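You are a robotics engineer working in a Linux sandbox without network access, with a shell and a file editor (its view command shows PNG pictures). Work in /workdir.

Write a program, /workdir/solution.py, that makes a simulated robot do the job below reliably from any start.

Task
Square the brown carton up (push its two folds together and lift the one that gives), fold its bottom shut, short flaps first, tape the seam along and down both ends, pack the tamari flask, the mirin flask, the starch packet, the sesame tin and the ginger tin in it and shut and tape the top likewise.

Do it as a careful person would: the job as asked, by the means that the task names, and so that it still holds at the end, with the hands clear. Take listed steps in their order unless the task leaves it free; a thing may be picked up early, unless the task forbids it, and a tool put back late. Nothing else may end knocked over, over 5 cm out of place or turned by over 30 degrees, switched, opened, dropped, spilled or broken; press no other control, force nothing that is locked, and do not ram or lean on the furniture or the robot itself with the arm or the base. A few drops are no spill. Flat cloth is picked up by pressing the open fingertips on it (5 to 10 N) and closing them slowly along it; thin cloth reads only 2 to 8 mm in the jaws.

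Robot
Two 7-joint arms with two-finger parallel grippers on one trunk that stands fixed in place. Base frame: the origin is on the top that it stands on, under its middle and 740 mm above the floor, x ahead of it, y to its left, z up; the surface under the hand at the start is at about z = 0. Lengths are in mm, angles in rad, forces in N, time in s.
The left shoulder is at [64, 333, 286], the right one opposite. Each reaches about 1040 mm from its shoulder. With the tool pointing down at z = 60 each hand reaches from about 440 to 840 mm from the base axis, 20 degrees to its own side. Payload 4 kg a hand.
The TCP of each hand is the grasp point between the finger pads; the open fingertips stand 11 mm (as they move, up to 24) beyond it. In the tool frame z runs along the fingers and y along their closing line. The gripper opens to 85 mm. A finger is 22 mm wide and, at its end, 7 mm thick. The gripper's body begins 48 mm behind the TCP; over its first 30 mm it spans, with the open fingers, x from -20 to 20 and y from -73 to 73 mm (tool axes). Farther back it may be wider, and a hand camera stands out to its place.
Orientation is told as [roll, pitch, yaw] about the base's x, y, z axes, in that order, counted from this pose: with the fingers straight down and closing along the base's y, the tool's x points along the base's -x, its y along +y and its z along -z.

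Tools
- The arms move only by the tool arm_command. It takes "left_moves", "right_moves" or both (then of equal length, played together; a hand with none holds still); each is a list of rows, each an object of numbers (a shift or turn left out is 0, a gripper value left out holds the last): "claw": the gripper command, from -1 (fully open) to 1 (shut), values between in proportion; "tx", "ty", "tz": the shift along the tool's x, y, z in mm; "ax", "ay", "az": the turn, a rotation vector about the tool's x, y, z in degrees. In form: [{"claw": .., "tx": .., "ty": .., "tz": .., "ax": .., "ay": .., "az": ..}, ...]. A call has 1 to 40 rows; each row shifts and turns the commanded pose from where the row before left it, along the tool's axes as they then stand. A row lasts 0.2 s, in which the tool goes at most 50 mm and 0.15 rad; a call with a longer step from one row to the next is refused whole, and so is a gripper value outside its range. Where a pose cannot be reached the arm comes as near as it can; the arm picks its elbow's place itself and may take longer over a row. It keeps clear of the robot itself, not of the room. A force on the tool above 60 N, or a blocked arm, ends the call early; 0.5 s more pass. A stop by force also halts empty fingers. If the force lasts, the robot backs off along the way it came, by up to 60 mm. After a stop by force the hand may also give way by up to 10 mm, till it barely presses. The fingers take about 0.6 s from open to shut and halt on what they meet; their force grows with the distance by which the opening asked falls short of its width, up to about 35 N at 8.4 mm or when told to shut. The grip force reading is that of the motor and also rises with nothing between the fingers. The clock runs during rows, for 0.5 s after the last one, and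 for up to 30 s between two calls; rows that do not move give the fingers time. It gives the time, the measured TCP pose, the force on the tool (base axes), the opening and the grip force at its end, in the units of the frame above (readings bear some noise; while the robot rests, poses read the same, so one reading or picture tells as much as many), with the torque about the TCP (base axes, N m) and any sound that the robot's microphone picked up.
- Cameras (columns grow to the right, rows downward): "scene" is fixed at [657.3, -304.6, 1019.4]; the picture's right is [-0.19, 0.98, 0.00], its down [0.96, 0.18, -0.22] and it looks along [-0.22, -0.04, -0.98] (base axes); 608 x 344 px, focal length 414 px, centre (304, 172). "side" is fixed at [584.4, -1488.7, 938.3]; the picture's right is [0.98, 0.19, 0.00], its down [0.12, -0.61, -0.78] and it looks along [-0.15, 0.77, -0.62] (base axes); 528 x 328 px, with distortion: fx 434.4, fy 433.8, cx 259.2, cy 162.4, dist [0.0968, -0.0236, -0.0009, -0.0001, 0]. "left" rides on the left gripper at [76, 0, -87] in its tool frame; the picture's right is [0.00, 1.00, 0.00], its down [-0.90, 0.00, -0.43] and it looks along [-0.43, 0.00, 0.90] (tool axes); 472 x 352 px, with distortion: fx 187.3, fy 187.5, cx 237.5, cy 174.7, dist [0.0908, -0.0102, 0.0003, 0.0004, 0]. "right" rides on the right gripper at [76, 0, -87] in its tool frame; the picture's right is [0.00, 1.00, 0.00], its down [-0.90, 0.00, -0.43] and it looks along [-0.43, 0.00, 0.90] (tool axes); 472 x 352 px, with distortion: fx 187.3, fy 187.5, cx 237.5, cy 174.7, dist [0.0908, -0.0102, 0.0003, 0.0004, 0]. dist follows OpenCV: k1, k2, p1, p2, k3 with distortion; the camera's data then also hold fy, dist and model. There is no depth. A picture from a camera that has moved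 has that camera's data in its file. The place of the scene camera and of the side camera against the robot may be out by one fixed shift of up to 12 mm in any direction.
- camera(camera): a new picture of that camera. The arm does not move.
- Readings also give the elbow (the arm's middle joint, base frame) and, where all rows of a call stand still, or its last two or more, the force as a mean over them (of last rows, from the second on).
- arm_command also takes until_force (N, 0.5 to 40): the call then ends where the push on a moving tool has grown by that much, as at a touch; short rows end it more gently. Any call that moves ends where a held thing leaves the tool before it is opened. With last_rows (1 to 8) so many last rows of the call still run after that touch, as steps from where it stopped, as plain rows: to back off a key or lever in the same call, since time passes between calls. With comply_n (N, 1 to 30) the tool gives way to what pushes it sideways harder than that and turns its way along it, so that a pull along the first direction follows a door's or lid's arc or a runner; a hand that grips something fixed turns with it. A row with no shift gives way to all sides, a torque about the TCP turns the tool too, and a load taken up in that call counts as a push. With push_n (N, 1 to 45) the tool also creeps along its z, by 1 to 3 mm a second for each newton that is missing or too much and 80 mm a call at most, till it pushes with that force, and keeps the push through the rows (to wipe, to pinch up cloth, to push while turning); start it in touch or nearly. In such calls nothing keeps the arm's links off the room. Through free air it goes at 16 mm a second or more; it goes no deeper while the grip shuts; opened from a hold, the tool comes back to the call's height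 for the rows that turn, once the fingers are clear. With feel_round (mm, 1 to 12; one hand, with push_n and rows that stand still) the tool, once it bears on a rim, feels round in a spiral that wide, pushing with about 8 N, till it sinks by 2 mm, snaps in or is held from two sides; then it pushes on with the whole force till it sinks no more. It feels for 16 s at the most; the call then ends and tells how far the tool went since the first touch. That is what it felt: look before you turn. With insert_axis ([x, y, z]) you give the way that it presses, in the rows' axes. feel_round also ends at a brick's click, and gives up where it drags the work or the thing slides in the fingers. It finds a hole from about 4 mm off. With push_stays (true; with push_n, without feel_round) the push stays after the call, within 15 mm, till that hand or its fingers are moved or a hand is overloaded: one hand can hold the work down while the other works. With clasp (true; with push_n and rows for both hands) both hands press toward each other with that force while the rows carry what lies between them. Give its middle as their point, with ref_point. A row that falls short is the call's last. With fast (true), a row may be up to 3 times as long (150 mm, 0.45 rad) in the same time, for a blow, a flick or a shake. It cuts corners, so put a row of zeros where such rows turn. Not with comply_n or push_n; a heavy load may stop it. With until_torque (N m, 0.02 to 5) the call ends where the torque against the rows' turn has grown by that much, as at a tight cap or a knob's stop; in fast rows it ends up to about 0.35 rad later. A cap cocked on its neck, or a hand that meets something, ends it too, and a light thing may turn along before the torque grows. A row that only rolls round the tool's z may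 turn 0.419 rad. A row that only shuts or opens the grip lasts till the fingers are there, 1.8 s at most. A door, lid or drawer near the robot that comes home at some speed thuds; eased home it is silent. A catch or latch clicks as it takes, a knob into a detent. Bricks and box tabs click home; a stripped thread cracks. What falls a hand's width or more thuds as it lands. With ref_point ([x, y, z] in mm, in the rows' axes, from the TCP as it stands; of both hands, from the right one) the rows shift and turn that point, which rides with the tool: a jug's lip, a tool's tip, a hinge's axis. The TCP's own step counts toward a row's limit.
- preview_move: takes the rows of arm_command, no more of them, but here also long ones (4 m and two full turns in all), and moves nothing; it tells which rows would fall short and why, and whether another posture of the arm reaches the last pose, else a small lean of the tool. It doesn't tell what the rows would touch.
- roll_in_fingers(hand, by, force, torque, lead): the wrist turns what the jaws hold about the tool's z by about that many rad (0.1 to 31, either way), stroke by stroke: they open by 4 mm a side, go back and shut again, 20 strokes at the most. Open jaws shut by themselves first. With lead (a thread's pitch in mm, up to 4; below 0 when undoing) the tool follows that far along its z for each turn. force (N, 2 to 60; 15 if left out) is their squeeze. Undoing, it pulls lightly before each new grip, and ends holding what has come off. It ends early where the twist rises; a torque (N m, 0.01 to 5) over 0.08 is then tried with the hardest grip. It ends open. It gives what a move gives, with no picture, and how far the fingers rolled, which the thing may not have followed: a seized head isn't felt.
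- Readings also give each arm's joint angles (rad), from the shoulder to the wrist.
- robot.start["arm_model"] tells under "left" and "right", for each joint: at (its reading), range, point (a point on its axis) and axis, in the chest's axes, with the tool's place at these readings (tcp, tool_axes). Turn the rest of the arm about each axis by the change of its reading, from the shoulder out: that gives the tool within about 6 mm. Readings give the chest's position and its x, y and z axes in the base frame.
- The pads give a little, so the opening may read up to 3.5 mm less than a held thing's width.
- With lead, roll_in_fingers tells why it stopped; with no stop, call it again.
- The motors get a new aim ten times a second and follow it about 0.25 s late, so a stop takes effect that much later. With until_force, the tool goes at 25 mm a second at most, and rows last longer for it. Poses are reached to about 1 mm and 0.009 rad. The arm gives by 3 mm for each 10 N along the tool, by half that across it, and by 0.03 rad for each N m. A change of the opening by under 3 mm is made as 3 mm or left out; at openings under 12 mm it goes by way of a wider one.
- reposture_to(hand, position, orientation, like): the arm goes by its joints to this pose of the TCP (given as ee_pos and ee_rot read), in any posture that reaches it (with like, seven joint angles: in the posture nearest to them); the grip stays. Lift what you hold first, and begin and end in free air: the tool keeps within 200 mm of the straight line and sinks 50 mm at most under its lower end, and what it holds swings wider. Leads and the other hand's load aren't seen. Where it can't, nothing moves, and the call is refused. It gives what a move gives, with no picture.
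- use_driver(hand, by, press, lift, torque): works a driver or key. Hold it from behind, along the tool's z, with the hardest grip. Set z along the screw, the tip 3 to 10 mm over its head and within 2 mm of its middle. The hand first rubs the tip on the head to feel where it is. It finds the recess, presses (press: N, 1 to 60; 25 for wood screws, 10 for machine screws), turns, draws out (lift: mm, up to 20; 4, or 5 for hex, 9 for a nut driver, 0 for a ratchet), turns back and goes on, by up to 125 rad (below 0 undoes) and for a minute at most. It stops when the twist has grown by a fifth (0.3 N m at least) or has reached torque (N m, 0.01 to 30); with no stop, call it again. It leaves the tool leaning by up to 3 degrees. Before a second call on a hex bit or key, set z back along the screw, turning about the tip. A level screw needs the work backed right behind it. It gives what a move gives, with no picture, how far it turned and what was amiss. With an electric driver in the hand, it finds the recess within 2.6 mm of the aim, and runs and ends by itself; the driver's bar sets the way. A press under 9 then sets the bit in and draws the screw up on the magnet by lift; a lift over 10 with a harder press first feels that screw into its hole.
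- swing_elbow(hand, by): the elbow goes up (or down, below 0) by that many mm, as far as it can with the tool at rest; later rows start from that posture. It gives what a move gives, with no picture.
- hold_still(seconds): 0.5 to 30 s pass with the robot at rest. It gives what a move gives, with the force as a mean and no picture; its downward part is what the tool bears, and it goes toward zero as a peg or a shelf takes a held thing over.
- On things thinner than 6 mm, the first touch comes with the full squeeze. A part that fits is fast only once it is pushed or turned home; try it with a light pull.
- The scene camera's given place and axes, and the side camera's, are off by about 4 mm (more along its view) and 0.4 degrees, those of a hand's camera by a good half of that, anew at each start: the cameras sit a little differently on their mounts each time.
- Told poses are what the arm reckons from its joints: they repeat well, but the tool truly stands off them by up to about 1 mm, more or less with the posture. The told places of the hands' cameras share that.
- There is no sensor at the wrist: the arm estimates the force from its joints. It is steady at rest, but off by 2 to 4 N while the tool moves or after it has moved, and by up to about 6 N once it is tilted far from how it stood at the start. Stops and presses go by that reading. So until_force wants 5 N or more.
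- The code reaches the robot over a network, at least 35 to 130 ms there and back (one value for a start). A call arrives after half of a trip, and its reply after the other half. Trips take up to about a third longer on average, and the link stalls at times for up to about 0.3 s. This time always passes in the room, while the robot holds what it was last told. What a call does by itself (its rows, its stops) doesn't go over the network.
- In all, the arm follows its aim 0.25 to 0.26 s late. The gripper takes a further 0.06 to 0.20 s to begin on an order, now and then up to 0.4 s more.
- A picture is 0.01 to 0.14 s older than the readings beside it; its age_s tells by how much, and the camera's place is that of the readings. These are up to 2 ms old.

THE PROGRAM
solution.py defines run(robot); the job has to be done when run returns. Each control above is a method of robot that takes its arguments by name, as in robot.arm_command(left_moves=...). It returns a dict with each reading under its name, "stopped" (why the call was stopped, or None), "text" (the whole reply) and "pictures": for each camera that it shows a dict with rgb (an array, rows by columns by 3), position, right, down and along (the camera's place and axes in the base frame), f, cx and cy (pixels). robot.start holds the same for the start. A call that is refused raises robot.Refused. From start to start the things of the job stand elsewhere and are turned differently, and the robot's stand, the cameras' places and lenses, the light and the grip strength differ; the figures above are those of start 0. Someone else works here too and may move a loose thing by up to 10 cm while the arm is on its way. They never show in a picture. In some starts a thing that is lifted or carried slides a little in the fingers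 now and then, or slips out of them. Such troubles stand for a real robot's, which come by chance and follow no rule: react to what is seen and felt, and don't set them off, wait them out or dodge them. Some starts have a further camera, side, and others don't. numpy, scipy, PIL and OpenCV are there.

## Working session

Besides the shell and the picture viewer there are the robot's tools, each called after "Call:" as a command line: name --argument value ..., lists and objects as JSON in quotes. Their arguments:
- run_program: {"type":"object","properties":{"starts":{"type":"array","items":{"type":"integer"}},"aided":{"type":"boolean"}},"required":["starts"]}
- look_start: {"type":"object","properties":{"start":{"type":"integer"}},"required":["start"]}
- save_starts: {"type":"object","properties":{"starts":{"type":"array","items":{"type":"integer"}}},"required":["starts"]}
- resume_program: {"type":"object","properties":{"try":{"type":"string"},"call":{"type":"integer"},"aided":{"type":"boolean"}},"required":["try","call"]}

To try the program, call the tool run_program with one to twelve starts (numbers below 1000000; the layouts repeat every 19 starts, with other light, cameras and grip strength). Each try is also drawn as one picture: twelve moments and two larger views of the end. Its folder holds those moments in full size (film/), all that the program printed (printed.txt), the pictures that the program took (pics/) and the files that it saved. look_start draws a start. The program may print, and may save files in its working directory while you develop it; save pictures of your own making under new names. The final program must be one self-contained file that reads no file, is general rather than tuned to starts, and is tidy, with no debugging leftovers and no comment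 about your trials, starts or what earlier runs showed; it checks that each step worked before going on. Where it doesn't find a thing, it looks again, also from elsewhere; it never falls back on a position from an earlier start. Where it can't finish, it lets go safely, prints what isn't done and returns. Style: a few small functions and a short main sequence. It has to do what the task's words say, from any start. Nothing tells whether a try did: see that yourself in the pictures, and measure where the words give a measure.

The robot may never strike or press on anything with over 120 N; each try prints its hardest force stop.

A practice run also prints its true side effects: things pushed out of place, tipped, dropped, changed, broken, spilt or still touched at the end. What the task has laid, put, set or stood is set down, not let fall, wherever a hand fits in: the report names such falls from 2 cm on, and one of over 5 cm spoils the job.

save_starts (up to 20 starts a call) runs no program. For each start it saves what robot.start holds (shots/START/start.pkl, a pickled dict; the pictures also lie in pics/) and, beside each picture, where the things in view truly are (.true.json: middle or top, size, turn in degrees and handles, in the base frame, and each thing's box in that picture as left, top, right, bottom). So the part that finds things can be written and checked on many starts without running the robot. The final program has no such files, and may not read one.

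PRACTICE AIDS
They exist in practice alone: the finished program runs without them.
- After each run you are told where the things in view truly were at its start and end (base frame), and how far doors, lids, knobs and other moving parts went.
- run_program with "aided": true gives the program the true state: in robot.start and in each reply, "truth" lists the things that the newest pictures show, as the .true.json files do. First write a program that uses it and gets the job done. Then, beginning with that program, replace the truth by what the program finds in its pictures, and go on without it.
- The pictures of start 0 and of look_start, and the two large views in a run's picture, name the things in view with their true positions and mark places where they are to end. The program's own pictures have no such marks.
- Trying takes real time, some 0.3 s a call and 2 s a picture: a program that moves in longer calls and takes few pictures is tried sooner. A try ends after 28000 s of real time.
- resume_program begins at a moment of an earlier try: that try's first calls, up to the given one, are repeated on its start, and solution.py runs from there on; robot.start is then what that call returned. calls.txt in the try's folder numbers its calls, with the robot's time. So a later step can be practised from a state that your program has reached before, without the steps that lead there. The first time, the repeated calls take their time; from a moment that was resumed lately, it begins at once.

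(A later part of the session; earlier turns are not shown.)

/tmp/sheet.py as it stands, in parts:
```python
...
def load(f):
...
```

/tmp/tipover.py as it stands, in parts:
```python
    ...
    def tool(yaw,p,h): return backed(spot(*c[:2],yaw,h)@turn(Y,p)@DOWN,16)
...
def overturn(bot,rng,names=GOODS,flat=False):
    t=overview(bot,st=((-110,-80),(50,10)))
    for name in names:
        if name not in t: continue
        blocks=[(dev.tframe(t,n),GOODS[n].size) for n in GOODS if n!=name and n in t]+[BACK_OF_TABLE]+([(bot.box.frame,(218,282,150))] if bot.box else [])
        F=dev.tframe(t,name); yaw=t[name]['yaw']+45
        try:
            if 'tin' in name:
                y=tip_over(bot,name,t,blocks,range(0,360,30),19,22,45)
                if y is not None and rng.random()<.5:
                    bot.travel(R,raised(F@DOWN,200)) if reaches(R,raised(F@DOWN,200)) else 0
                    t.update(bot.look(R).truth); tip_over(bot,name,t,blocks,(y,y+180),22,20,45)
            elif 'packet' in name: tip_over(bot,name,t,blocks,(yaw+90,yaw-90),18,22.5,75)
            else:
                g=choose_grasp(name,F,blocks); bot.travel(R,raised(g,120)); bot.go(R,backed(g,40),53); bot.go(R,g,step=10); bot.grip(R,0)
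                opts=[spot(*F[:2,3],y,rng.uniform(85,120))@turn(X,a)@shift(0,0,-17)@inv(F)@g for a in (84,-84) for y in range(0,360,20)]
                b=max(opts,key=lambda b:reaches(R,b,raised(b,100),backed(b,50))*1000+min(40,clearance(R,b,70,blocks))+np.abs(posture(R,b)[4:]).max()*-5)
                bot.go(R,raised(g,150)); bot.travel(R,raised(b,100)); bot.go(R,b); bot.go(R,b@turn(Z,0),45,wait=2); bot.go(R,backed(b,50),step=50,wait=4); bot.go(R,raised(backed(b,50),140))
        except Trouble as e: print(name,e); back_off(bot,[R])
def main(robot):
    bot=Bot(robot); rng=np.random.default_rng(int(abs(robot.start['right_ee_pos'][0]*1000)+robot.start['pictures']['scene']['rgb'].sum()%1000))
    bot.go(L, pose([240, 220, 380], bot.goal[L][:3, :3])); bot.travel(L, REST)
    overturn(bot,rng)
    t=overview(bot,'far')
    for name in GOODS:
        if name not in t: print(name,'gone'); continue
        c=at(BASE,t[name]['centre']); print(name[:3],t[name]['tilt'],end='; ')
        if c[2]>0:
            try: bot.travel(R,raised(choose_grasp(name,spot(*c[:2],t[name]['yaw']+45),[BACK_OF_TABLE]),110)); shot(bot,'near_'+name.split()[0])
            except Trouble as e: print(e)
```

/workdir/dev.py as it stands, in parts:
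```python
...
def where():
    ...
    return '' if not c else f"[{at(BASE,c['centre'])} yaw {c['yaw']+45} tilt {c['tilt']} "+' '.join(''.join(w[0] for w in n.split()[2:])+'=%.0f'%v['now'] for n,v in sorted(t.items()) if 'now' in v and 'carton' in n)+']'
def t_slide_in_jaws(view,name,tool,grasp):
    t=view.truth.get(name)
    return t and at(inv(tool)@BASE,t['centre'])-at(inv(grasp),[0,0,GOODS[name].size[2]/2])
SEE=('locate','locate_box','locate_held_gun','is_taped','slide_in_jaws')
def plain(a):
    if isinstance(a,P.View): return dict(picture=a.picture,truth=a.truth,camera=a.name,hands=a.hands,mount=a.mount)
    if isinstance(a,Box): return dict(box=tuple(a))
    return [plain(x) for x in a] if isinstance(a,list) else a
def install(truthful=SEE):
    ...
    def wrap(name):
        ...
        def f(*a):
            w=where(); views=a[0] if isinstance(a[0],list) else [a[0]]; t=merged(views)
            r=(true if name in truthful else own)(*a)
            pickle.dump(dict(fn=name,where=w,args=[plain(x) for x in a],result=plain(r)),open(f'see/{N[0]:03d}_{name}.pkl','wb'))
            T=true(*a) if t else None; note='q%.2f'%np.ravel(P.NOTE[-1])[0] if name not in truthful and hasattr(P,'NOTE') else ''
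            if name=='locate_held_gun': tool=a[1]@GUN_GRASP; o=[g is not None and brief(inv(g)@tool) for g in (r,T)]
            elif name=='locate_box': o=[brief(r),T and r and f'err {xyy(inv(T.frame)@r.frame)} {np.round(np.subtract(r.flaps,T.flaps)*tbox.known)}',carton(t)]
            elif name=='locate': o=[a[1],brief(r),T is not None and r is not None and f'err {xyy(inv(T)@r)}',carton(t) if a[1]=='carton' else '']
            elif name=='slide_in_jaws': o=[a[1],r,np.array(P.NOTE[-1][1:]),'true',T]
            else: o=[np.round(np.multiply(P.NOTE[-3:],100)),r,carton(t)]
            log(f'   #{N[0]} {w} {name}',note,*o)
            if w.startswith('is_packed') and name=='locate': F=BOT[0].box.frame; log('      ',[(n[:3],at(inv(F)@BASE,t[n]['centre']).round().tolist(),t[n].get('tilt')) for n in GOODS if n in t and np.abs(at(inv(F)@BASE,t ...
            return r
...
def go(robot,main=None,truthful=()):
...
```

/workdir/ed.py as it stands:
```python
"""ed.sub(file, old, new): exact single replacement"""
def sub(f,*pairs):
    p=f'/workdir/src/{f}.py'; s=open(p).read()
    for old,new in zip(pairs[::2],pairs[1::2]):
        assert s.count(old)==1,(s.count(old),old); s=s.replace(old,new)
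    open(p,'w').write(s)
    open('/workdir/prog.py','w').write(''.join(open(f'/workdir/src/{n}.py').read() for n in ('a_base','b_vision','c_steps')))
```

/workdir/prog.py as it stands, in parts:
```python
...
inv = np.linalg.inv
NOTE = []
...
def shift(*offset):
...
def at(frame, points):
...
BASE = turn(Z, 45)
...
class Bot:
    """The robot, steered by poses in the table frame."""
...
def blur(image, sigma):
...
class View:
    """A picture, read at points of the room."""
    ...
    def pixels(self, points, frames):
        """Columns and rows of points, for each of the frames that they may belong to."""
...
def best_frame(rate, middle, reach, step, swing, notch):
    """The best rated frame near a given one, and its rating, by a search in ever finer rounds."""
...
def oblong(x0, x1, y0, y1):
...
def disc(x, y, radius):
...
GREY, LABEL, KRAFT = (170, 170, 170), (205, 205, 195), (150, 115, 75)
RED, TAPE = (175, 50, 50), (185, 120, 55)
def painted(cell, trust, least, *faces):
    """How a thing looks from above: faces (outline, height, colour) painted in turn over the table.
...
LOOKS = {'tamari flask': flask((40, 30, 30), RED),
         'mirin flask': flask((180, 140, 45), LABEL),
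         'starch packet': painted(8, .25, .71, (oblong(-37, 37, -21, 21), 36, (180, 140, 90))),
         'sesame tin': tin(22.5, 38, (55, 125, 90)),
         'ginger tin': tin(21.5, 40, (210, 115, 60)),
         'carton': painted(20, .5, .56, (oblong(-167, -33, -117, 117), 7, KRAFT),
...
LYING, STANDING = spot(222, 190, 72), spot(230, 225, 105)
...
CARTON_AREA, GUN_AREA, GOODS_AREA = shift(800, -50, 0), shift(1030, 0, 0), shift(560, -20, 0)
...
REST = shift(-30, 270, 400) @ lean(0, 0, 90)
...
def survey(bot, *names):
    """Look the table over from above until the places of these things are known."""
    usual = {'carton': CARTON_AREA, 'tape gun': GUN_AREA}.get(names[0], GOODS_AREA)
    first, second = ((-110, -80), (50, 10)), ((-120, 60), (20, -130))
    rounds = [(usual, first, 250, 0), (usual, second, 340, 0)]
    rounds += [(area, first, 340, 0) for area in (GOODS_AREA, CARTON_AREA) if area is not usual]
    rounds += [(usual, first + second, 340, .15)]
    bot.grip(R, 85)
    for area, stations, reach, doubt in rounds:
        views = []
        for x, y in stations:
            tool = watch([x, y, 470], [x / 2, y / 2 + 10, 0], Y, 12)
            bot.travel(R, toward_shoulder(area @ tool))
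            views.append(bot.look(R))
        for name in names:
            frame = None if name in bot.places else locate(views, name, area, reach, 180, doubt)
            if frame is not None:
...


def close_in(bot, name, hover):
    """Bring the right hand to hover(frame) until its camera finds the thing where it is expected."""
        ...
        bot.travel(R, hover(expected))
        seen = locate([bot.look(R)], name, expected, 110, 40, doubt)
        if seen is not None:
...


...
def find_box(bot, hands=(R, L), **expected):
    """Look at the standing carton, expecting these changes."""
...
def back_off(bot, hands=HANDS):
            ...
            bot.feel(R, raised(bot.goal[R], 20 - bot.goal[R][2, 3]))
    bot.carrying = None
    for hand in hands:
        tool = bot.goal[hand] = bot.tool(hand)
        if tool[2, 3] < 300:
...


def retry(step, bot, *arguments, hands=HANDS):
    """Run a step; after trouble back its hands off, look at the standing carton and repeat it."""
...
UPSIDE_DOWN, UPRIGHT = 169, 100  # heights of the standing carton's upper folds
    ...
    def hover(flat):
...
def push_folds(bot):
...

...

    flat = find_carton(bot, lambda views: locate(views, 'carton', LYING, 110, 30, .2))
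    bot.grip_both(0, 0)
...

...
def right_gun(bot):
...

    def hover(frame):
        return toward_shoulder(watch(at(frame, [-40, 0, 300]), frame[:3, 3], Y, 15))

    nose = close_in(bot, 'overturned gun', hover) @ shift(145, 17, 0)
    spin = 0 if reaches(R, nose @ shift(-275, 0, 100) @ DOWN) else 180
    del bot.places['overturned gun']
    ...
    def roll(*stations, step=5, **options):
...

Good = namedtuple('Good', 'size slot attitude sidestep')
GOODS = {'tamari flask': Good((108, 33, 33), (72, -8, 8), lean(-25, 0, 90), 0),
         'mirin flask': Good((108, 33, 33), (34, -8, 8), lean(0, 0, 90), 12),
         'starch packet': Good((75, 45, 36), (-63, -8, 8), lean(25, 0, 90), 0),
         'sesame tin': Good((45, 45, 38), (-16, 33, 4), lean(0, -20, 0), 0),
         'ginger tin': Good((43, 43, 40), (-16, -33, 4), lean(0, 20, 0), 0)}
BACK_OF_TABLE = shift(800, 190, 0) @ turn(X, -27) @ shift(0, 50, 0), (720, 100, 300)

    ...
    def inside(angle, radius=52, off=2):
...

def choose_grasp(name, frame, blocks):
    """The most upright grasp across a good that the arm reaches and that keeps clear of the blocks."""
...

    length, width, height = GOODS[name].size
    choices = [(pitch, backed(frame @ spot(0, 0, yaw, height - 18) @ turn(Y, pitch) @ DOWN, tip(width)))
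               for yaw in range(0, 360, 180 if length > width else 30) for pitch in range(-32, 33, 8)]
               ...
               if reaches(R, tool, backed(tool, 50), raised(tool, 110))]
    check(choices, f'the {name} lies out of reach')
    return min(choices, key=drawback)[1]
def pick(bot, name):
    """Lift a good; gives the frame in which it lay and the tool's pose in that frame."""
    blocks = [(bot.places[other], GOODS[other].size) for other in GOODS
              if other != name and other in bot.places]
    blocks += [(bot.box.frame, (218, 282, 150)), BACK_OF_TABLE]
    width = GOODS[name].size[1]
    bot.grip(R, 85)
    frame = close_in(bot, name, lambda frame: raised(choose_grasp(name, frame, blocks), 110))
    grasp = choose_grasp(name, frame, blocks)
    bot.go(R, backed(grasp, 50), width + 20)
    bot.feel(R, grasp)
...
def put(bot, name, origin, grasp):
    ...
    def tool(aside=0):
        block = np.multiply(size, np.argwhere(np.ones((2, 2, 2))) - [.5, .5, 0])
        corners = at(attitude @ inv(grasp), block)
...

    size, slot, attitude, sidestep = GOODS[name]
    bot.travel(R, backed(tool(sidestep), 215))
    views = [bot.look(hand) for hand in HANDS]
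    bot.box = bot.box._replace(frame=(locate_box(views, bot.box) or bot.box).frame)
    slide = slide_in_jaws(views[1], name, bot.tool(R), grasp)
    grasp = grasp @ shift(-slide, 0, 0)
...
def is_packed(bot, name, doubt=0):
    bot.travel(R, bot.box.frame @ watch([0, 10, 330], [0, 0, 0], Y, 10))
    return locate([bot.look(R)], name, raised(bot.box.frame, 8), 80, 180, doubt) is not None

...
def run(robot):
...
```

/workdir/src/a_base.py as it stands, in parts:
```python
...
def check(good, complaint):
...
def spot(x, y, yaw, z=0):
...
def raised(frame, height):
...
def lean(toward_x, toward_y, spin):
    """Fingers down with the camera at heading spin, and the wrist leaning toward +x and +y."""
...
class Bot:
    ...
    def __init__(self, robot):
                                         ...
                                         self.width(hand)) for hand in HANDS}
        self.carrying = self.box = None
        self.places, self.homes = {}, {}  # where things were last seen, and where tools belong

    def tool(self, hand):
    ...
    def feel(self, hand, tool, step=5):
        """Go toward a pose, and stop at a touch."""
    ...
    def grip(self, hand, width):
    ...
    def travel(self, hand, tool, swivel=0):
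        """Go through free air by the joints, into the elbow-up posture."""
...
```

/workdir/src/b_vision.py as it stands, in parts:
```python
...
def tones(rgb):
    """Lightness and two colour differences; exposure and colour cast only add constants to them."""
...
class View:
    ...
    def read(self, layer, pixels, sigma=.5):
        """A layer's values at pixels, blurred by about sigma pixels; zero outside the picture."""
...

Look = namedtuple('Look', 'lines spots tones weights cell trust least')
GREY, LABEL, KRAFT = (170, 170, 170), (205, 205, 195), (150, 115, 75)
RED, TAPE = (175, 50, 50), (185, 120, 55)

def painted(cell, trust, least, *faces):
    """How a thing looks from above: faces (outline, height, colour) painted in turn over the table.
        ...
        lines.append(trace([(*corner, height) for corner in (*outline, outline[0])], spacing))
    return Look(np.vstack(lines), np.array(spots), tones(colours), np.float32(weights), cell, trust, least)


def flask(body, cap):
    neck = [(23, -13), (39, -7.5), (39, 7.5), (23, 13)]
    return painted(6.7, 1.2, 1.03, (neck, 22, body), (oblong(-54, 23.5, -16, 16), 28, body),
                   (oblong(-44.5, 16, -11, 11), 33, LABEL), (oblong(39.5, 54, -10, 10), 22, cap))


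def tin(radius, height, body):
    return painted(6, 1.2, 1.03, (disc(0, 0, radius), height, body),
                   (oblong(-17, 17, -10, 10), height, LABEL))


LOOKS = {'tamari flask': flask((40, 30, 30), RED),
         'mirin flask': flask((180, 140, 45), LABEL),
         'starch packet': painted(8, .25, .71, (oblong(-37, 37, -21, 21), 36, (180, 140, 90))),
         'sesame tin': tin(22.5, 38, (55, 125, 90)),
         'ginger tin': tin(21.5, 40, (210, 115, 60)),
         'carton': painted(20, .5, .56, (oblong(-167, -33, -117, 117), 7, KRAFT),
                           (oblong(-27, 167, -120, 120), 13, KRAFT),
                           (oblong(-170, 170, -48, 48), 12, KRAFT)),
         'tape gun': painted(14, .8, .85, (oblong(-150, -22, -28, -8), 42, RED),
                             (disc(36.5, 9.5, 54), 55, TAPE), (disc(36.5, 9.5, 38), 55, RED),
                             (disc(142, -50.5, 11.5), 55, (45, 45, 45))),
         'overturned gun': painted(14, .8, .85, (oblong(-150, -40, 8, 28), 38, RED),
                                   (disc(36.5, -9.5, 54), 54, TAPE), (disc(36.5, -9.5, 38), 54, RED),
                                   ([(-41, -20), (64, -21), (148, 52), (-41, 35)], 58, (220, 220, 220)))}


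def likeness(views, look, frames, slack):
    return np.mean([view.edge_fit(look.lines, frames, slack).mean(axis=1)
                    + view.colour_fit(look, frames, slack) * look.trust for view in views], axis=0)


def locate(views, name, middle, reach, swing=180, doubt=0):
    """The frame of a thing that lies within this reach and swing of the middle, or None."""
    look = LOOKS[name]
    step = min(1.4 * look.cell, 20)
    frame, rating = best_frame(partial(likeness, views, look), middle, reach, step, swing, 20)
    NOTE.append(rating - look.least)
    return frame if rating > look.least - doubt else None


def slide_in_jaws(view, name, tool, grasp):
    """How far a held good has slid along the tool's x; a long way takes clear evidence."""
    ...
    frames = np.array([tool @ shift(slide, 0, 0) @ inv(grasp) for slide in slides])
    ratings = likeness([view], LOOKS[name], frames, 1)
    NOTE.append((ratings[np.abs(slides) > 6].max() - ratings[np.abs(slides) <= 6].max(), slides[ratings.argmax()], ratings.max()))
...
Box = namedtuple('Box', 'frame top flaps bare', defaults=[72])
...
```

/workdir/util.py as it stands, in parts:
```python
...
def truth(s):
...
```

View /workdir/v/a.png

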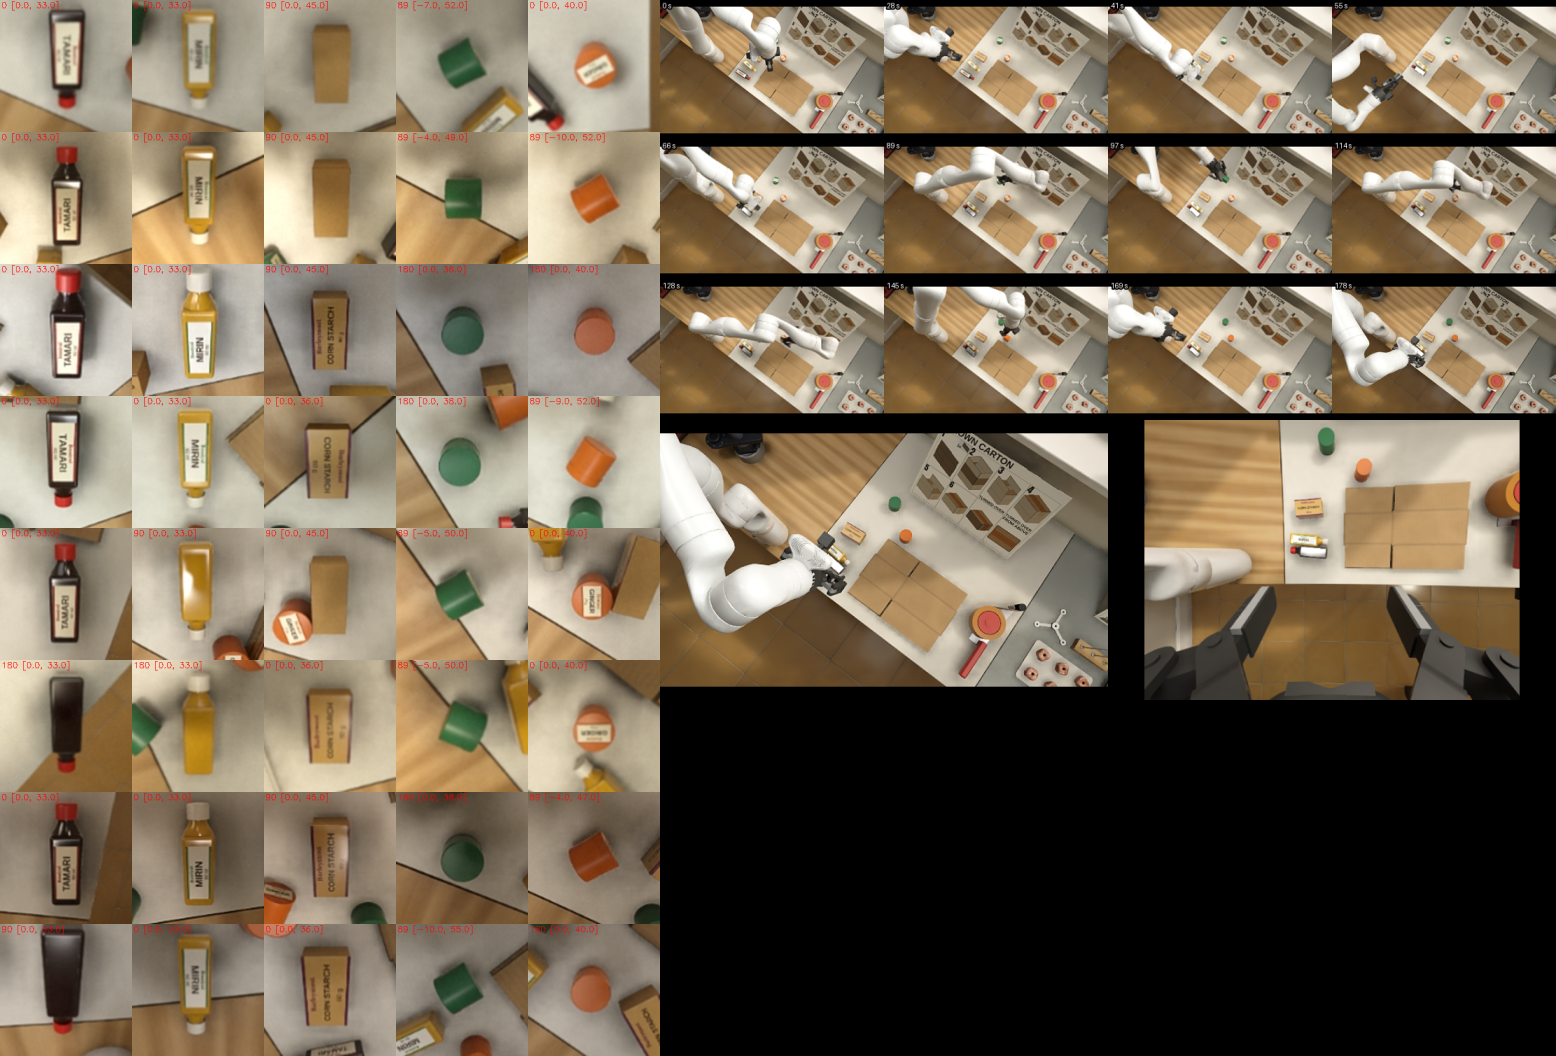

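```bash
cd /workdir; cat > /tmp/f1.py <<'EOF'
import sys,glob,pickle,cv2,numpy as np
sys.path.insert(0,'/workdir')
import prog as P
from prog import *
from multiprocessing import Pool
np.set_printoptions(precision=2,suppress=True,linewidth=200)
def pflask(body,cap):
    neck = [(23, -13), (39, -7.5), (39, 7.5), (23, 13)]
    return painted(6.7, 1.2, 1.03, (neck, 22, body), (oblong(-54, 23.5, -16, 16), 28, body), (oblong(39.5, 54, -10, 10), 22, cap))
def tins(r,h,c): return [painted(6,1.2,1.03,(disc(0,0,r),h,c)),painted(6,1.2,1.03,(oblong(-r,r,-h/2,h/2),28,c))]
V={'tamari flask':[pflask((40,30,30),RED)],'mirin flask':[pflask((180,140,45),LABEL)],'starch packet':[painted(8,.25,.71,(oblong(-37,37,-17,17),45,(180,140,90)))],
'sesame tin':tins(22.5,38,(55,125,90)),'ginger tin':tins(21.5,40,(210,115,60))}
V={n:[LOOKS[n]]+v for n,v in V.items()}
def view(f):
    d=pickle.load(open(f,'rb')); v=View(d['picture'],d['hands'],d['mount']); v.truth=d['truth']; return v
def kind(n,t):
    a=t['tilt']
    if 'flask' in n: return int(a>45)
    if 'packet' in n: return int(45<a<135)
    return 0 if a<45 else 1 if a>135 else 2
def one(run):
    out=[]; far=[view(f'{run}/see/far{i}.pkl') for i in range(4)]; T={}
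    for v in far: T.update(v.truth)
    for n in GOODS:
        if n not in T: continue
        c=at(BASE,T[n]['centre']); k=kind(n,T[n]); s=f'{run[-3:]} {n[:3]} k{k} |'
        for views,mid,reach in ((far[:2],GOODS_AREA,340),([view(f'{run}/see/near_{n.split()[0]}.pkl')],shift(c[0]+7,c[1]-5,0),110)):
            for j,look in enumerate(V[n]):
                F,r=best_frame(partial(likeness,views,look),mid,reach,min(1.4*look.cell,20),180,20)
                e=np.linalg.norm(F[:2,3]-c[:2]); s+=f" {'*' if j==k else ' '}{r:.2f}/{e:<3.0f}"
            s+=' |'
        out.append(s)
    return out
if __name__=='__main__':
    runs=sorted(glob.glob('/workdir/runs/10[34]_start40[0-578]'))+['/workdir/runs/102_start401']
    o=sum(Pool(2).map(one,runs),[]); print('\n'.join(sorted(o,key=lambda s:s[4:10])))
EOF
time python /tmp/f1.py
```

```text
400 gin k0 | *1.36/1    0.97/293  0.95/306 | *1.74/1    1.13/2    0.86/3   |
404 gin k0 | *1.31/4    0.96/61   1.04/64  | *1.54/2    1.02/123  1.15/65  |
405 gin k0 | *1.42/1    0.93/2    0.87/100 | *1.69/1    1.19/1    1.20/97  |
401 gin k0 | *1.61/2    1.03/2    0.87/169 | *1.66/2    1.15/2    0.91/97  |
402 gin k1 |  0.84/3   *1.56/3    1.12/4   |  0.89/1   *1.54/1    1.13/5   |
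408 gin k1 |  0.77/2   *1.58/3    1.19/5   |  0.93/3   *1.53/1    1.17/71  |
401 gin k2 |  0.86/5    1.36/5   *1.48/3   |  0.88/6    1.29/5   *1.51/1   |
403 gin k2 |  0.87/3    1.31/1   *1.52/4   |  0.87/5    1.33/4   *1.48/4   |
407 gin k2 |  0.87/5    1.32/5   *1.51/2   |  0.82/6    1.33/5   *1.57/2   |
400 mir k0 | *1.20/1    1.05/160 | *1.56/0    0.87/103 |
401 mir k0 | *1.30/0    1.05/134 | *1.52/2    0.87/125 |
402 mir k0 | *1.27/2    0.84/103 | *1.71/1    0.92/108 |
403 mir k0 | *1.30/4    0.92/232 | *1.60/2    0.99/3   |
407 mir k0 | *1.41/1    0.90/156 | *1.61/2    0.92/125 |
408 mir k0 | *1.42/4    0.81/533 | *1.62/1    0.79/87  |
404 mir k1 |  0.85/3   *1.35/4   |  0.96/4   *1.25/4   |
405 mir k1 |  0.82/2   *1.03/2   |  0.52/112 *1.62/1   |
401 mir k1 |  0.80/173 *1.04/2   |  0.70/4   *0.81/4   |
402 ses k1 |  0.64/2   *1.49/2    1.07/4   |  0.73/2   *1.42/1    1.04/4   |
403 ses k1 |  0.68/2   *1.43/3    1.09/5   |  0.83/2   *1.52/2    1.07/3   |
407 ses k1 |  0.66/1   *1.39/1    1.03/2   |  0.78/2   *1.42/1    0.92/2   |
400 ses k2 |  0.80/4    1.29/5   *1.37/2   |  0.87/5    1.18/4   *1.35/2   |
401 ses k2 |  0.81/2    1.14/2   *1.30/0   |  0.72/5    1.14/5   *1.44/2   |
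404 ses k2 |  0.92/5    1.23/6   *1.24/6   |  0.88/5    1.17/5   *1.20/4   |
405 ses k2 |  0.80/3    1.10/2   *1.22/3   |  1.05/6    1.18/7   *1.22/3   |
408 ses k2 |  0.85/1    1.27/2   *1.36/2   |  0.88/4    1.22/5   *1.34/2   |
401 ses k2 |  0.55/409  0.68/409 *0.70/6   |  1.05/3    1.20/2   *1.23/6   |
403 sta k0 | *0.84/6    0.75/0   | *0.98/2    0.70/5   |
405 sta k0 | *1.00/3    0.71/4   | *1.00/2    0.67/5   |
408 sta k0 | *0.85/2    0.64/102 | *1.04/2    0.86/90  |
401 sta k0 | *0.60/18   0.53/167 | *0.50/42   0.57/18  |
400 sta k1 |  0.80/5   *0.93/0   |  0.71/2   *1.01/1   |
401 sta k1 |  0.89/4   *0.98/2   |  0.73/3   *1.04/1   |
402 sta k1 |  0.79/4   *0.93/4   |  0.66/7   *0.98/0   |
404 sta k1 |  0.72/112 *0.92/3   |  0.83/112 *0.97/1   |
407 sta k1 |  0.81/3   *0.95/3   |  0.57/89  *0.93/2   |
400 tam k0 | *1.44/1    1.05/2   | *1.64/1    1.18/1   |
401 tam k0 | *1.49/2    1.07/2   | *1.62/0    1.27/0   |
402 tam k0 | *1.48/3    1.01/3   | *1.54/2    1.08/2   |
403 tam k0 | *1.45/3    1.02/4   | *1.63/1    1.15/2   |
404 tam k0 | *1.45/3    1.03/4   | *1.66/1    1.24/1   |
407 tam k0 | *1.42/1    0.96/3   | *1.69/0    1.27/0   |
401 tam k0 | *1.48/2    1.05/2   | *1.62/2    1.27/3   |
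405 tam k1 |  0.86/2   *1.23/1   |  0.91/2   *1.46/2   |
408 tam k1 |  0.91/4   *1.38/3   |  1.02/1   *1.45/2   |
real	3m23.274s
user	5m16.446s
sys	0m42.783s
```

```bash
cd /workdir; cp -r src src_v1; cat > e_tmp.py <<'EOF'
from ed import sub
sub('a_base',
"""        self.carrying = self.box = None
        self.places, self.homes = {}, {}  # where things were last seen, and where tools belong
""",
"""        self.carrying = self.box = self.fall = None  # fall: where the hand was when it lost a thing
        self.places, self.looks = {}, {}  # where and how things were last seen
        self.homes = {}  # where tools belong
""")
sub('b_vision',
"Look = namedtuple('Look', 'lines spots tones weights cell trust least')",
"Look = namedtuple('Look', 'lines spots tones weights cell trust least size')",
"def painted(cell, trust, least, *faces):","def painted(cell, trust, least, *faces, size=None):",
"""    return Look(np.vstack(lines), np.array(spots), tones(colours), np.float32(weights), cell, trust, least)
""",
"""    return Look(np.vstack(lines), np.array(spots), tones(colours), np.float32(weights),
                cell, trust, least, size)
""")
s=open('/workdir/src/b_vision.py').read()
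a=s.index('def flask(body, cap):'); b=s.index('def likeness(')
sub('b_vision',s[a:b],'''def flask(body, cap):
    """A flask's looks: with its label up, and rolled over."""
    neck = [(23, -13), (39, -7.5), (39, 7.5), (23, 13)], 22, body
    bare = neck, (oblong(-54, 23.5, -16, 16), 28, body), (oblong(39.5, 54, -10, 10), 22, cap)
    label = oblong(-44.5, 16, -11, 11), 33, LABEL
    return [painted(6.7, 1.2, 1.03, *faces, size=(108, 33, 33)) for faces in ((*bare, label), bare)]


def packet(body):
    """A packet's looks: lying flat, and on its narrow side."""
    return [painted(8, .25, .71, (oblong(-37, 37, -half, half), size[2], body), size=size)
            for half, size in ((21, (75, 45, 36)), (17, (75, 36, 45)))]


def tin(width, height, body):
    """A tin's looks: upright, upside down, and on its side."""
    end, label = (disc(0, 0, width / 2), height, body), (oblong(-17, 17, -10, 10), height, LABEL)
    side = oblong(-width / 2, width / 2, -height / 2, height / 2), 28, body
    return [painted(6, 1.2, 1.03, end, label, size=(width, width, height)),
            painted(6, 1.2, 1.22, end, size=(width, width, height)),
            painted(6, 1.2, 1.1, side, size=(width, height, 40))]


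LOOKS = {'tamari flask': flask((40, 30, 30), RED),
         'mirin flask': flask((180, 140, 45), LABEL),
         'starch packet': packet((180, 140, 90)),
         'sesame tin': tin(45, 38, (55, 125, 90)),
         'ginger tin': tin(43, 40, (210, 115, 60)),
         'carton': [painted(20, .5, .56, (oblong(-167, -33, -117, 117), 7, KRAFT),
                            (oblong(-27, 167, -120, 120), 13, KRAFT),
                            (oblong(-170, 170, -48, 48), 12, KRAFT))],
         'tape gun': [painted(14, .8, .85, (oblong(-150, -22, -28, -8), 42, RED),
                              (disc(36.5, 9.5, 54), 55, TAPE), (disc(36.5, 9.5, 38), 55, RED),
                              (disc(142, -50.5, 11.5), 55, (45, 45, 45)))],
         'overturned gun': [painted(14, .8, .85, (oblong(-150, -40, 8, 28), 38, RED),
                                    (disc(36.5, -9.5, 54), 54, TAPE), (disc(36.5, -9.5, 38), 54, RED),
                                    ([(-41, -20), (64, -21), (148, 52), (-41, 35)], 58, (220, 220, 220)))]}


''')
s=open('/workdir/src/b_vision.py').read()
a=s.index('def locate(views'); b=s.index('def slide_in_jaws(')
sub('b_vision',s[a:b],'''def locate(bot, views, name, middle, reach, swing=180, doubt=0):
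    """The frame of a thing that lies within this reach and swing of the middle, or None.

    Once anything has fallen, the thing may show any of its looks; the one seen is noted.
    """
    def match(look):
        frame, rating = best_frame(partial(likeness, views, look), middle, reach, min(1.4 * look.cell, 20),
                                   swing if len(looks) == 1 else 180, 20)
        NOTE.append(rating - look.least)
        return rating - look.least, frame, look

    looks = LOOKS[name][:1] if bot.fall is None else LOOKS[name]
    margin, frame, look = max(map(match, looks), key=lambda found: found[0])
    NOTE.append(np.array([margin, *NOTE[-len(looks):]]))
    if margin > -doubt:
        bot.looks[name] = look
        return frame


''',
"def slide_in_jaws(view, name, tool, grasp):","def slide_in_jaws(view, look, tool, grasp):",
"likeness([view], LOOKS[name], frames, 1)","likeness([view], look, frames, 1)")
sub('c_steps',
"else locate(views, name, area, reach, 180, doubt)","else locate(bot, views, name, area, reach, 180, doubt)",
"locate([bot.look(R)], name, expected, 110, 40, doubt)","locate(bot, [bot.look(R)], name, expected, 110, 40, doubt)",
"lambda views: locate(views, 'carton', LYING, 110, 30, .2)","lambda views: locate(bot, views, 'carton', LYING, 110, 30, .2)",
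"""    bot.carrying = None
    for hand in hands:
""","""    if bot.carrying and bot.width(R) <= 2:
        bot.fall = bot.tool(R)
    bot.carrying = None
    for hand in hands:
""",
"""Good = namedtuple('Good', 'size slot attitude sidestep')
GOODS = {'tamari flask': Good((108, 33, 33), (72, -8, 8), lean(-25, 0, 90), 0),
         'mirin flask': Good((108, 33, 33), (34, -8, 8), lean(0, 0, 90), 12),
         'starch packet': Good((75, 45, 36), (-63, -8, 8), lean(25, 0, 90), 0),
         'sesame tin': Good((45, 45, 38), (-16, 33, 4), lean(0, -20, 0), 0),
         'ginger tin': Good((43, 43, 40), (-16, -33, 4), lean(0, 20, 0), 0)}
""",
"""Good = namedtuple('Good', 'slot attitude sidestep')
GOODS = {'tamari flask': Good((72, -8, 8), lean(-25, 0, 90), 0),
         'mirin flask': Good((34, -8, 8), lean(0, 0, 90), 12),
         'starch packet': Good((-63, -8, 8), lean(25, 0, 90), 0),
         'sesame tin': Good((-16, 33, 4), lean(0, -20, 0), 0),
         'ginger tin': Good((-16, -33, 4), lean(0, 20, 0), 0)}
""",
"def choose_grasp(name, frame, blocks):","def choose_grasp(size, frame, blocks):",
"    length, width, height = GOODS[name].size\n","    length, width, height = size\n",
"check(choices, f'the {name} lies out of reach')","check(choices, 'one of the goods lies out of reach')",
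"""    blocks = [(bot.places[other], GOODS[other].size) for other in GOODS
""","""    def hover(frame):
        return raised(choose_grasp(bot.looks[name].size, frame, blocks), 110)

    blocks = [(bot.places[other], bot.looks[other].size) for other in GOODS
""",
"""    width = GOODS[name].size[1]
    bot.grip(R, 85)
    frame = close_in(bot, name, lambda frame: raised(choose_grasp(name, frame, blocks), 110))
    grasp = choose_grasp(name, frame, blocks)
""","""    bot.grip(R, 85)
    frame = close_in(bot, name, hover)
    grasp, width = raised(hover(frame), -110), bot.looks[name].size[1]
""",
"""    width = GOODS[name].size[1]
    bot.feel(R, raised(tool, -1), step=4)
""","""    width = bot.looks[name].size[1]
    bot.feel(R, raised(tool, -1), step=4)
""",
"block = np.multiply(size, np.argwhere","block = np.multiply(look.size, np.argwhere",
"    size, slot, attitude, sidestep = GOODS[name]\n","    look, (slot, attitude, sidestep) = bot.looks[name], GOODS[name]\n",
"slide_in_jaws(views[1], name, bot.tool(R), grasp)","slide_in_jaws(views[1], look, bot.tool(R), grasp)",
"return locate([bot.look(R)], name, raised(bot.box.frame, 8), 80, 180, doubt) is not None","return locate(bot, [bot.look(R)], name, raised(bot.box.frame, 8), 80, 180, doubt) is not None")
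EOF
python e_tmp.py; python - <<'EOF'
s=open('/workdir/dev.py').read()
s=s.replace("""def t_slide_in_jaws(view,name,tool,grasp):
    t=view.truth.get(name)
    return t and at(inv(tool)@BASE,t['centre'])-at(inv(grasp),[0,0,GOODS[name].size[2]/2])""","""def t_slide_in_jaws(view,look,tool,grasp):
    t=view.truth.get(BOT[0].carrying)
    return t and at(inv(tool)@BASE,t['centre'])-at(inv(grasp),[0,0,look.size[2]/2])""")
s=s.replace("""            w=where(); views=a[0]""","""            pre=a[:1] if name=='locate' else (); a=a[len(pre):]
            w=where(); views=a[0]""")
s=s.replace("r=(true if name in truthful else own)(*a)","r=true(*a) if name in truthful else own(*pre,*a)")
s=s.replace("    if isinstance(a,Box): return dict(box=tuple(a))","    if isinstance(a,Box): return dict(box=tuple(a))\n    if isinstance(a,Look): return BOT[0].carrying")
s=s.replace("elif name=='locate': o=[a[1],","elif name=='locate': o=[a[1],(P.NOTE[-1][1:]*100).round() if len(P.NOTE[-1])>2 else '',t.get(a[1],{}).get('tilt',''),")
s=s.replace("elif name=='slide_in_jaws': o=[a[1],","elif name=='slide_in_jaws': o=[BOT[0].carrying,")
open('/workdir/dev.py','w').write(s)
s=open('/tmp/tipover.py').read()
s=s.replace("GOODS[n].size","LOOKS[n][0].size").replace("choose_grasp(name,","choose_grasp(LOOKS[name][0].size,")
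s=s.replace("bot.go(R,raised(g,150)); bot.travel(R,raised(b,100)); bot.go(R,b);","bot.carrying=name; bot.go(R,raised(g,150)); bot.travel(R,raised(b,100)); bot.go(R,b); bot.carrying=None;")
s=s[:s.index('def main')]
open('/tmp/tipover2.py','w').write(s)
EOF
(cat /tmp/head.py /tmp/tipover2.py; cat <<'EOF'
def main(robot):
    bot=Bot(robot); rng=np.random.default_rng(SEED)
    bot.box=Box(spot(230,175,85),UPRIGHT,(0,0,-52,-52)); find_box(bot); bot.travel(L,REST)
    overturn(bot,rng); print('calls',dev.N[0]); bot.fall=shift(600,0,100)
    survey(bot,*GOODS)
    for name in GOODS: retry(pack_good,bot,name)
SEED=1
def run(robot): dev.RUN.append('100_start405'); dev.go(robot,main)
EOF
) > solution.py
```

```text
(no output)
```

Call:
resume_program --try "100_start405" --call 201 --aided true

```text
start 405: the program ran to its end; ended at 1221 s after 272 calls; force stops 0; side effects: none; picture: runs/105_start405/film.png
truly, at the start (base frame, mm): brown carton middle [472.0, -557.0, 2.0], turned 41.0 degrees; tamari flask middle [251.0, -516.0, 17.0], turned -25.0 degrees; brown carton inside top [500.0, -589.0, 74.0], turned 41.0 degrees; mirin flask middle [324.0, -426.0, 17.0], turned 67.0 degrees; starch packet middle [461.0, -280.0, 18.0], turned -63.0 degrees; sesame tin middle [282.0, -327.0, 19.0], turned -79.0 degrees; ginger tin middle [411.0, -368.0, 20.0], turned 96.0 degrees; brown carton left wall middle [450.0, -577.0, 8.0], turned to 2.0 degrees (shut 90.0, open 0.0); brown carton left bottom flap middle [502.0, -637.0, 8.0], turned to 0.0 degrees (shut 90.0, open 0.0); brown carton left top flap middle [397.0, -516.0, 8.0], turned to 0.0 degrees (shut 90.0, open 0.0); brown carton front bottom flap middle [528.0, -620.0, 2.0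], turned to 0.0 degrees (shut 90.0, open 0.0); brown carton front top flap middle [417.0, -494.0, 2.0], turned to 0.0 degrees (shut 90.0, open 0.0); brown carton back wall middle [578.0, -465.0, 11.0], turned to 178.0 degrees (shut 90.0, open 0.0); brown carton back bottom flap middle [633.0, -528.0, 11.0], turned to 0.0 degrees (shut 90.0, open 0.0); brown carton back top flap middle [523.0, -402.0, 11.0], turned to 0.0 degrees (shut 90.0, open 0.0); brown carton right top flap middle [548.0, -385.0, 4.0], turned to -0.0 degrees (shut 90.0, open 0.0)
truly, at the end (base frame, mm): brown carton middle [245.0, 31.0, 50.0], turned 38.0 degrees; tamari flask middle [359.0, 18.0, 24.0], turned 127.0 degrees; brown carton inside top [289.0, -25.0, 8.0], turned 38.0 degrees; mirin flask middle [319.0, -12.0, 24.0], turned 128.0 degrees; starch packet middle [239.0, -75.0, 25.0], turned 128.0 degrees; sesame tin middle [254.0, -11.0, 26.0], turned -138.0 degrees; ginger tin middle [305.0, -66.0, 25.0], turned -25.0 degrees; brown carton front top flap middle [227.0, 53.0, 120.0], turned to -52.2 degrees (shut 90.0, open 0.0); brown carton right top flap middle [367.0, 37.0, 130.0], turned to 0.1 degrees (shut 90.0, open 0.0); brown carton left top flap middle [209.0, -89.0, 130.0], turned to 1.4 degrees (shut 90.0, open 0.0); brown carton right wall middle [368.0, 37.0, 50.0], turned to 91.6 degrees (shut 90.0, open 0.0)
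truly, parts that move: brown carton left wall turns from 90 (shut) to 0 (open) degrees: 2 at the start, 2 to 134.6 on the way, 91.6 at the end; brown carton left bottom flap turns from 90 (shut) to 0 (open) degrees: 0 at the start, 0 to 131.1 on the way, 89.8 at the end; brown carton left top flap turns from 90 (shut) to 0 (open) degrees: 0 at the start, -0.5 to 2.3 on the way, 1.4 at the end; brown carton front bottom flap turns from 90 (shut) to 0 (open) degrees: 0 at the start, -2.8 to 90.9 on the way, 90.1 at the end; brown carton front top flap turns from 90 (shut) to 0 (open) degrees: 0 at the start, -52.8 to 6 on the way, -52.2 at the end; brown carton back wall turns from 90 (shut) to 0 (open) degrees: 178 at the start, 45.4 to 178 on the way, 88.4 at the end; brown carton back bottom flap turns from 90 (shut) to 0 (open) degrees: 0 at the start, -59.7 to 90.4 on the way, 90 at the end; brown carton back top flap turns from 90 (shut) to 0 (open) degrees: 0 at the start, -56 to 1.8 on the way, -49.8 at the end
tamari flask the right arm finds no way
#18 back_off:719 stopped in row 33 (right hand): the force on the tool changed by as much as was asked; the commanded pose now lies on the row's line, as far along as the tool got
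mirin flask the right arm finds no way
#26 back_off:719 stopped in row 33 (right hand): the force on the tool changed by as much as was asked; the commanded pose now lies on the row's line, as far along as the tool got
starch packet no way
calls 54
#110 set_down:1320 stopped in row 13 (right hand): the force on the tool changed by as much as was asked; the commanded pose now lies on the row's line, as far along as the tool got
Trying again: the ginger tin is not in the carton.
Trying again: cannot find the ginger tin.
Trying again: cannot find the ginger tin.
TROUBLE cannot find the ginger tin ['retry:743', 'pack_good:1363', 'pick:1304', 'close_in:681', 'survey:674']
```

```bash
cd /workdir; grep "locate \|is_packed\|slide_in\|^      \|set_down:1320" runs/105_start405/log.txt | grep -v "^#.*is_packed" | cut -c1-210 | head -60
```

```text
   #59 survey:668 locate q0.37 tamari flask [37.  0.] 0 [ 542.6 -188.    21.4] err [ 0.  -0.7  1.4] 
   #59 survey:668 locate q0.21 mirin flask [ 21. -15.] 0 [530.9 -72.3 112.3] err [ 0.5 -0.1  0.3] 
   #59 survey:668 locate q0.29 starch packet [29. -0.] 0 [525.1 129.5 162.9] err [   0.6    1.8 -179.1] 
   #59 survey:668 locate q0.05 sesame tin [-36. -19.   5.] 89 [432.5 -26.9 -28.2] err [ 0.8 -1.4 88.8] 
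   #59 survey:668 locate q0.26 ginger tin [-32.  26.   6.] 180 [552.   27.1  15.7] err [-0.5 -1.5 37.7] 
   #63 close_in:684 locate q0.64 tamari flask [64. 23.] 0 [ 541.2 -188.    19.9] err [-1.3 -0.2 -0.1] 
   #71 put:1340 slide_in_jaws q-0.38 tamari flask 0 [0.  1.1] true [ 1.8 -0.2 -0.4]
#73 782s set_down:1320 R[237. 246.  48.] e1 F[ 0.6 -2.1  0.8] w32.8 
   #78 is_packed:1356 locate q0.37 tamari flask [37. -7.] 0 [239.6 262.6 173.2] err [-0.9  1.7  1.2] 
       [('tam', [82.0, -7.0, 24.0], 0)]
   #81 close_in:684 locate q0.61 mirin flask [61.  3.] 0 [531.3 -74.4 111.9] err [-1.6  0.4 -0.1] 
   #89 put:1340 slide_in_jaws q-0.53 mirin flask 0 [0.  1.1] true [ 1.9  0.1 -0.1]
#92 814s set_down:1320 R[234. 216.  45.] e1 F[-1.6 -2.9  0.6] w32.8 
   #97 is_packed:1356 locate q0.37 mirin flask [ 37. -24.] 0 [232.5 215.6 173.1] err [-0.   1.5  1.1] 
       [('tam', [85.0, -7.0, 24.0], 0), ('mir', [35.0, -7.0, 24.0], 0)]
   #100 close_in:684 locate q0.25 starch packet [25. -6.] 0 [523.6 126.5 162. ] err [  0.1  -1.5 180. ] 
   #108 put:1340 slide_in_jaws q-0.14 starch packet -3 [-3.   0.4] true [-0.4 -0.3 -0.3]
#110 855s set_down:1320 R[222. 131.  58.] e0 F[-0.7  0.4  3.9] w44.0 stopped in row 13 (right hand): the force on the tool changed by as much as was asked; the commanded pose now lies on the row's line, as far 
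   #115 is_packed:1356 locate q0.07 starch packet [ 7. -8.] 0 [221.  117.3  -8.5] err [  -1.2    0.6 -179.5] 
       [('tam', [84.0, -4.0, 24.0], 0), ('mir', [34.0, -4.0, 24.0], 0), ('sta', [-66.0, -5.0, 25.0], 0)]
   #119 close_in:684 locate q0.13 sesame tin [-43. -12.  13.] 89 [ 427.8  -23.6 -122.4] err [ 0.  -7.1 -5.4] 
   #128 put:1340 slide_in_jaws q-0.17 sesame tin 6 [6.  0.8] true [ 0.   1.  -3.1]
#130 893s set_down:1320 R[195. 165.  55.] e1 F[ 1.4 -1.1  1.8] w38.1 
   #135 is_packed:1356 locate q0.11 sesame tin [-13. -25.  11.] 89 [185.5 173.4 -95.8] err [-0.9  0.2 -2.8] 
       [('tam', [84.0, -5.0, 24.0], 0), ('mir', [34.0, -5.0, 24.0], 0), ('sta', [-66.0, -6.0, 25.0], 0), ('ses', [-17.0, 36.0, 26.0], 89)]
   #138 close_in:684 locate q0.21 ginger tin [-11.  21.   0.] 180 [ 552.3   27.1 -172.1] err [  -0.2   -1.3 -150.1] 
   #146 put:1340 slide_in_jaws q0.03 ginger tin 0 [15.   0.9] true [ 2.   0.3 -0.5]
#148 929s set_down:1320 R[247. 166.  54.] e1 F[-0.5 -0.9  1.5] w41.6 
   #153 is_packed:1356 locate q-0.15 ginger tin [-32. -15. -28.] 175 None False 
       [('tam', [83.0, -5.0, 24.0], 0), ('mir', [33.0, -5.0, 24.0], 0), ('sta', [-69.0, -9.0, 25.0], 0), ('ses', [-19.0, 34.0, 26.0], 89), ('gin', [-10.0, -41.0, 25.0], 175)]
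   #164 is_packed:1356 locate q-0.16 ginger tin [-33. -16. -27.] 175 None False 
       [('tam', [83.0, -8.0, 24.0], 0), ('mir', [33.0, -7.0, 24.0], 0), ('sta', [-69.0, -8.0, 25.0], 0), ('ses', [-18.0, 34.0, 26.0], 89), ('gin', [-11.0, -41.0, 25.0], 175)]
   #170 survey:668 locate q-0.30 ginger tin [-42. -35. -30.] 175 None False 
   #174 survey:668 locate q-0.22 ginger tin [-57. -38. -22.] 175 None False 
   #178 survey:668 locate q-0.21 ginger tin [-54. -38. -21.] 175 None False 
   #186 survey:668 locate q-0.37 ginger tin [-57. -51. -37.] 175 None False 
   #195 is_packed:1356 locate q-0.18 ginger tin [-30. -18. -27.] 175 None False 
       [('tam', [82.0, -8.0, 24.0], 0), ('mir', [32.0, -7.0, 24.0], 0), ('sta', [-69.0, -8.0, 25.0], 0), ('ses', [-18.0, 34.0, 26.0], 89), ('gin', [-12.0, -41.0, 25.0], 175)]
   #201 survey:668 locate q-0.29 ginger tin [-42. -32. -29.] 175 None False 
   #205 survey:668 locate q-0.22 ginger tin [-59. -37. -22.] 175 None False 
   #209 survey:668 locate q-0.22 ginger tin [-56. -38. -22.] 175 None False 
   #217 survey:668 locate q-0.36 ginger tin [-58. -54. -36.] 175 None False 
   #226 is_packed:1356 locate q-0.15 ginger tin [-31. -15. -28.] 175 None False 
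       [('tam', [82.0, -7.0, 24.0], 0), ('mir', [32.0, -7.0, 24.0], 0), ('sta', [-70.0, -8.0, 25.0], 0), ('ses', [-19.0, 34.0, 26.0], 89), ('gin', [-12.0, -41.0, 25.0], 175)]
   #232 survey:668 locate q-0.31 ginger tin [-42. -31. -32.] 175 None False 
   #236 survey:668 locate q-0.22 ginger tin [-57. -37. -22.] 175 None False 
   #240 survey:668 locate q-0.22 ginger tin [-55. -38. -22.] 175 None False 
   #248 survey:668 locate q-0.39 ginger tin [-58. -54. -39.] 175 None False 
```

```bash
cd /workdir; cat > /tmp/g1.py <<'EOF'
import sys,glob,pickle,cv2,numpy as np
sys.path.insert(0,'/workdir')
import prog as P
from prog import *
out={}
for run in sorted(glob.glob('/workdir/runs/0[7-9]*')+glob.glob('/workdir/runs/105*')):
    seq=[]
    for f in sorted(glob.glob(run+'/see/*_locate.pkl')):
        d=pickle.load(open(f,'rb'))
        if not d['where'].startswith('is_packed'): continue
        v=d['args'][0][0]; F=raised(d['args'][2],-8); t=v['truth']
        ins=frozenset(n for n in GOODS if n in t and np.all(np.abs(at(inv(F)@BASE,t[n]['centre']))<[100,70,90]))
        seq.append((dict(picture=v['picture'],hands=v['hands'],mount=v['mount']),F,d['args'][1],ins,bool(t)))
    if seq: out[run.split('/')[-1]]=seq
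pickle.dump(out,open('/tmp/inside.pkl','wb')); print(len(out),sum(map(len,out.values())))
EOF
time python /tmp/g1.py; cat > /tmp/g2.py <<'EOF'
import sys,glob,pickle,cv2,numpy as np
sys.path.insert(0,'/workdir')
import prog as P
from prog import *
np.set_printoptions(precision=2,suppress=True,linewidth=200)
D=pickle.load(open('/tmp/inside.pkl','rb'))
def contents(view,frame):
    grid=np.moveaxis(np.mgrid[-100:101:2,-70:71:2,35:36],0,-1)[:,:,0]
    return view.read('tones',view.pixels(grid,frame),1)
def diffmap(a,b):
    b=b-np.median(b-a,axis=(0,1))
    best=np.min([np.linalg.norm((np.roll(a,(i,j),(0,1))-b),axis=2) for i in (-2,-1,0,1,2) for j in (-2,-1,0,1,2)],axis=0)[2:-2,2:-2]
    return best
def change(a,b):
    m=diffmap(a,b); return cv2.blur(np.minimum(m,.3),(15,15)).max()
rng=np.random.default_rng(0); pos={n:[] for n in GOODS}; neg=[]; syn=[]; tiles=[]
for run,seq in D.items():
    V=[View(**s[0]) for s in seq]; M=[contents(v,s[1]) for v,s in zip(V,seq)]
    for i in range(1,len(seq)):
        new=seq[i][3]-seq[i-1][3]; c=change(M[i-1],M[i])
        if not seq[i][4]: continue
        if len(new)==1: pos[list(new)[0]].append((c,run,i))
        elif not new and seq[i][3]==seq[i-1][3]: neg.append((round(c,3),run,i))
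        syn.append(change(M[i],contents(V[i],seq[i][1]@spot(*rng.uniform(-4,4,2),rng.uniform(-1.5,1.5)))))
        if run.startswith('105') or run.endswith('393'): tiles.append(np.vstack([np.clip(np.exp(M[i][2:-2,2:-2,0]*2)/2,0,255)*0+np.clip((M[i][2:-2,2:-2,0]-M[i][...,0].min())*200,0,255),np.clip(diffmap(M[i-1],M[i])*600,0,255)]))
for n,p in pos.items(): p.sort(); print(n,len(p),[(round(float(c),3),r) for c,r,i in p[:3]],np.median([c for c,_,_ in p]) if p else '')
print('neg',sorted(neg)[::-1]); print('syn',np.percentile(syn,[50,90,99,100])*10)
cv2.imwrite('/workdir/v/a.png',cv2.resize(np.hstack(tiles).astype(np.uint8),None,fx=2,fy=2))
EOF
time python /tmp/g2.py
```

```text
19 99
tamari flask 1 [(0.271, '079_start221')] 0.2712698
mirin flask 19 [(0.28, '079_start221'), (0.282, '081_start236'), (0.282, '081_start232')] 0.2834745
starch packet 19 [(0.3, '079_start221'), (0.3, '081_start228'), (0.3, '081_start229')] 0.3
sesame tin 19 [(0.281, '081_start236'), (0.29, '081_start234'), (0.29, '091_start394')] 0.2931703
ginger tin 19 [(0.269, '081_start232'), (0.27, '081_start233'), (0.273, '091_start391')] 0.27876475
neg [(np.float32(0.085), '105_start405', 5), (np.float32(0.055), '105_start405', 7), (np.float32(0.05), '105_start405', 6)]
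syn [0.43 0.54 0.73 0.78]
real	0m3.984s
user	0m0.563s
sys	0m0.307s

real	0m1.903s
user	0m1.851s
sys	0m0.155s
```

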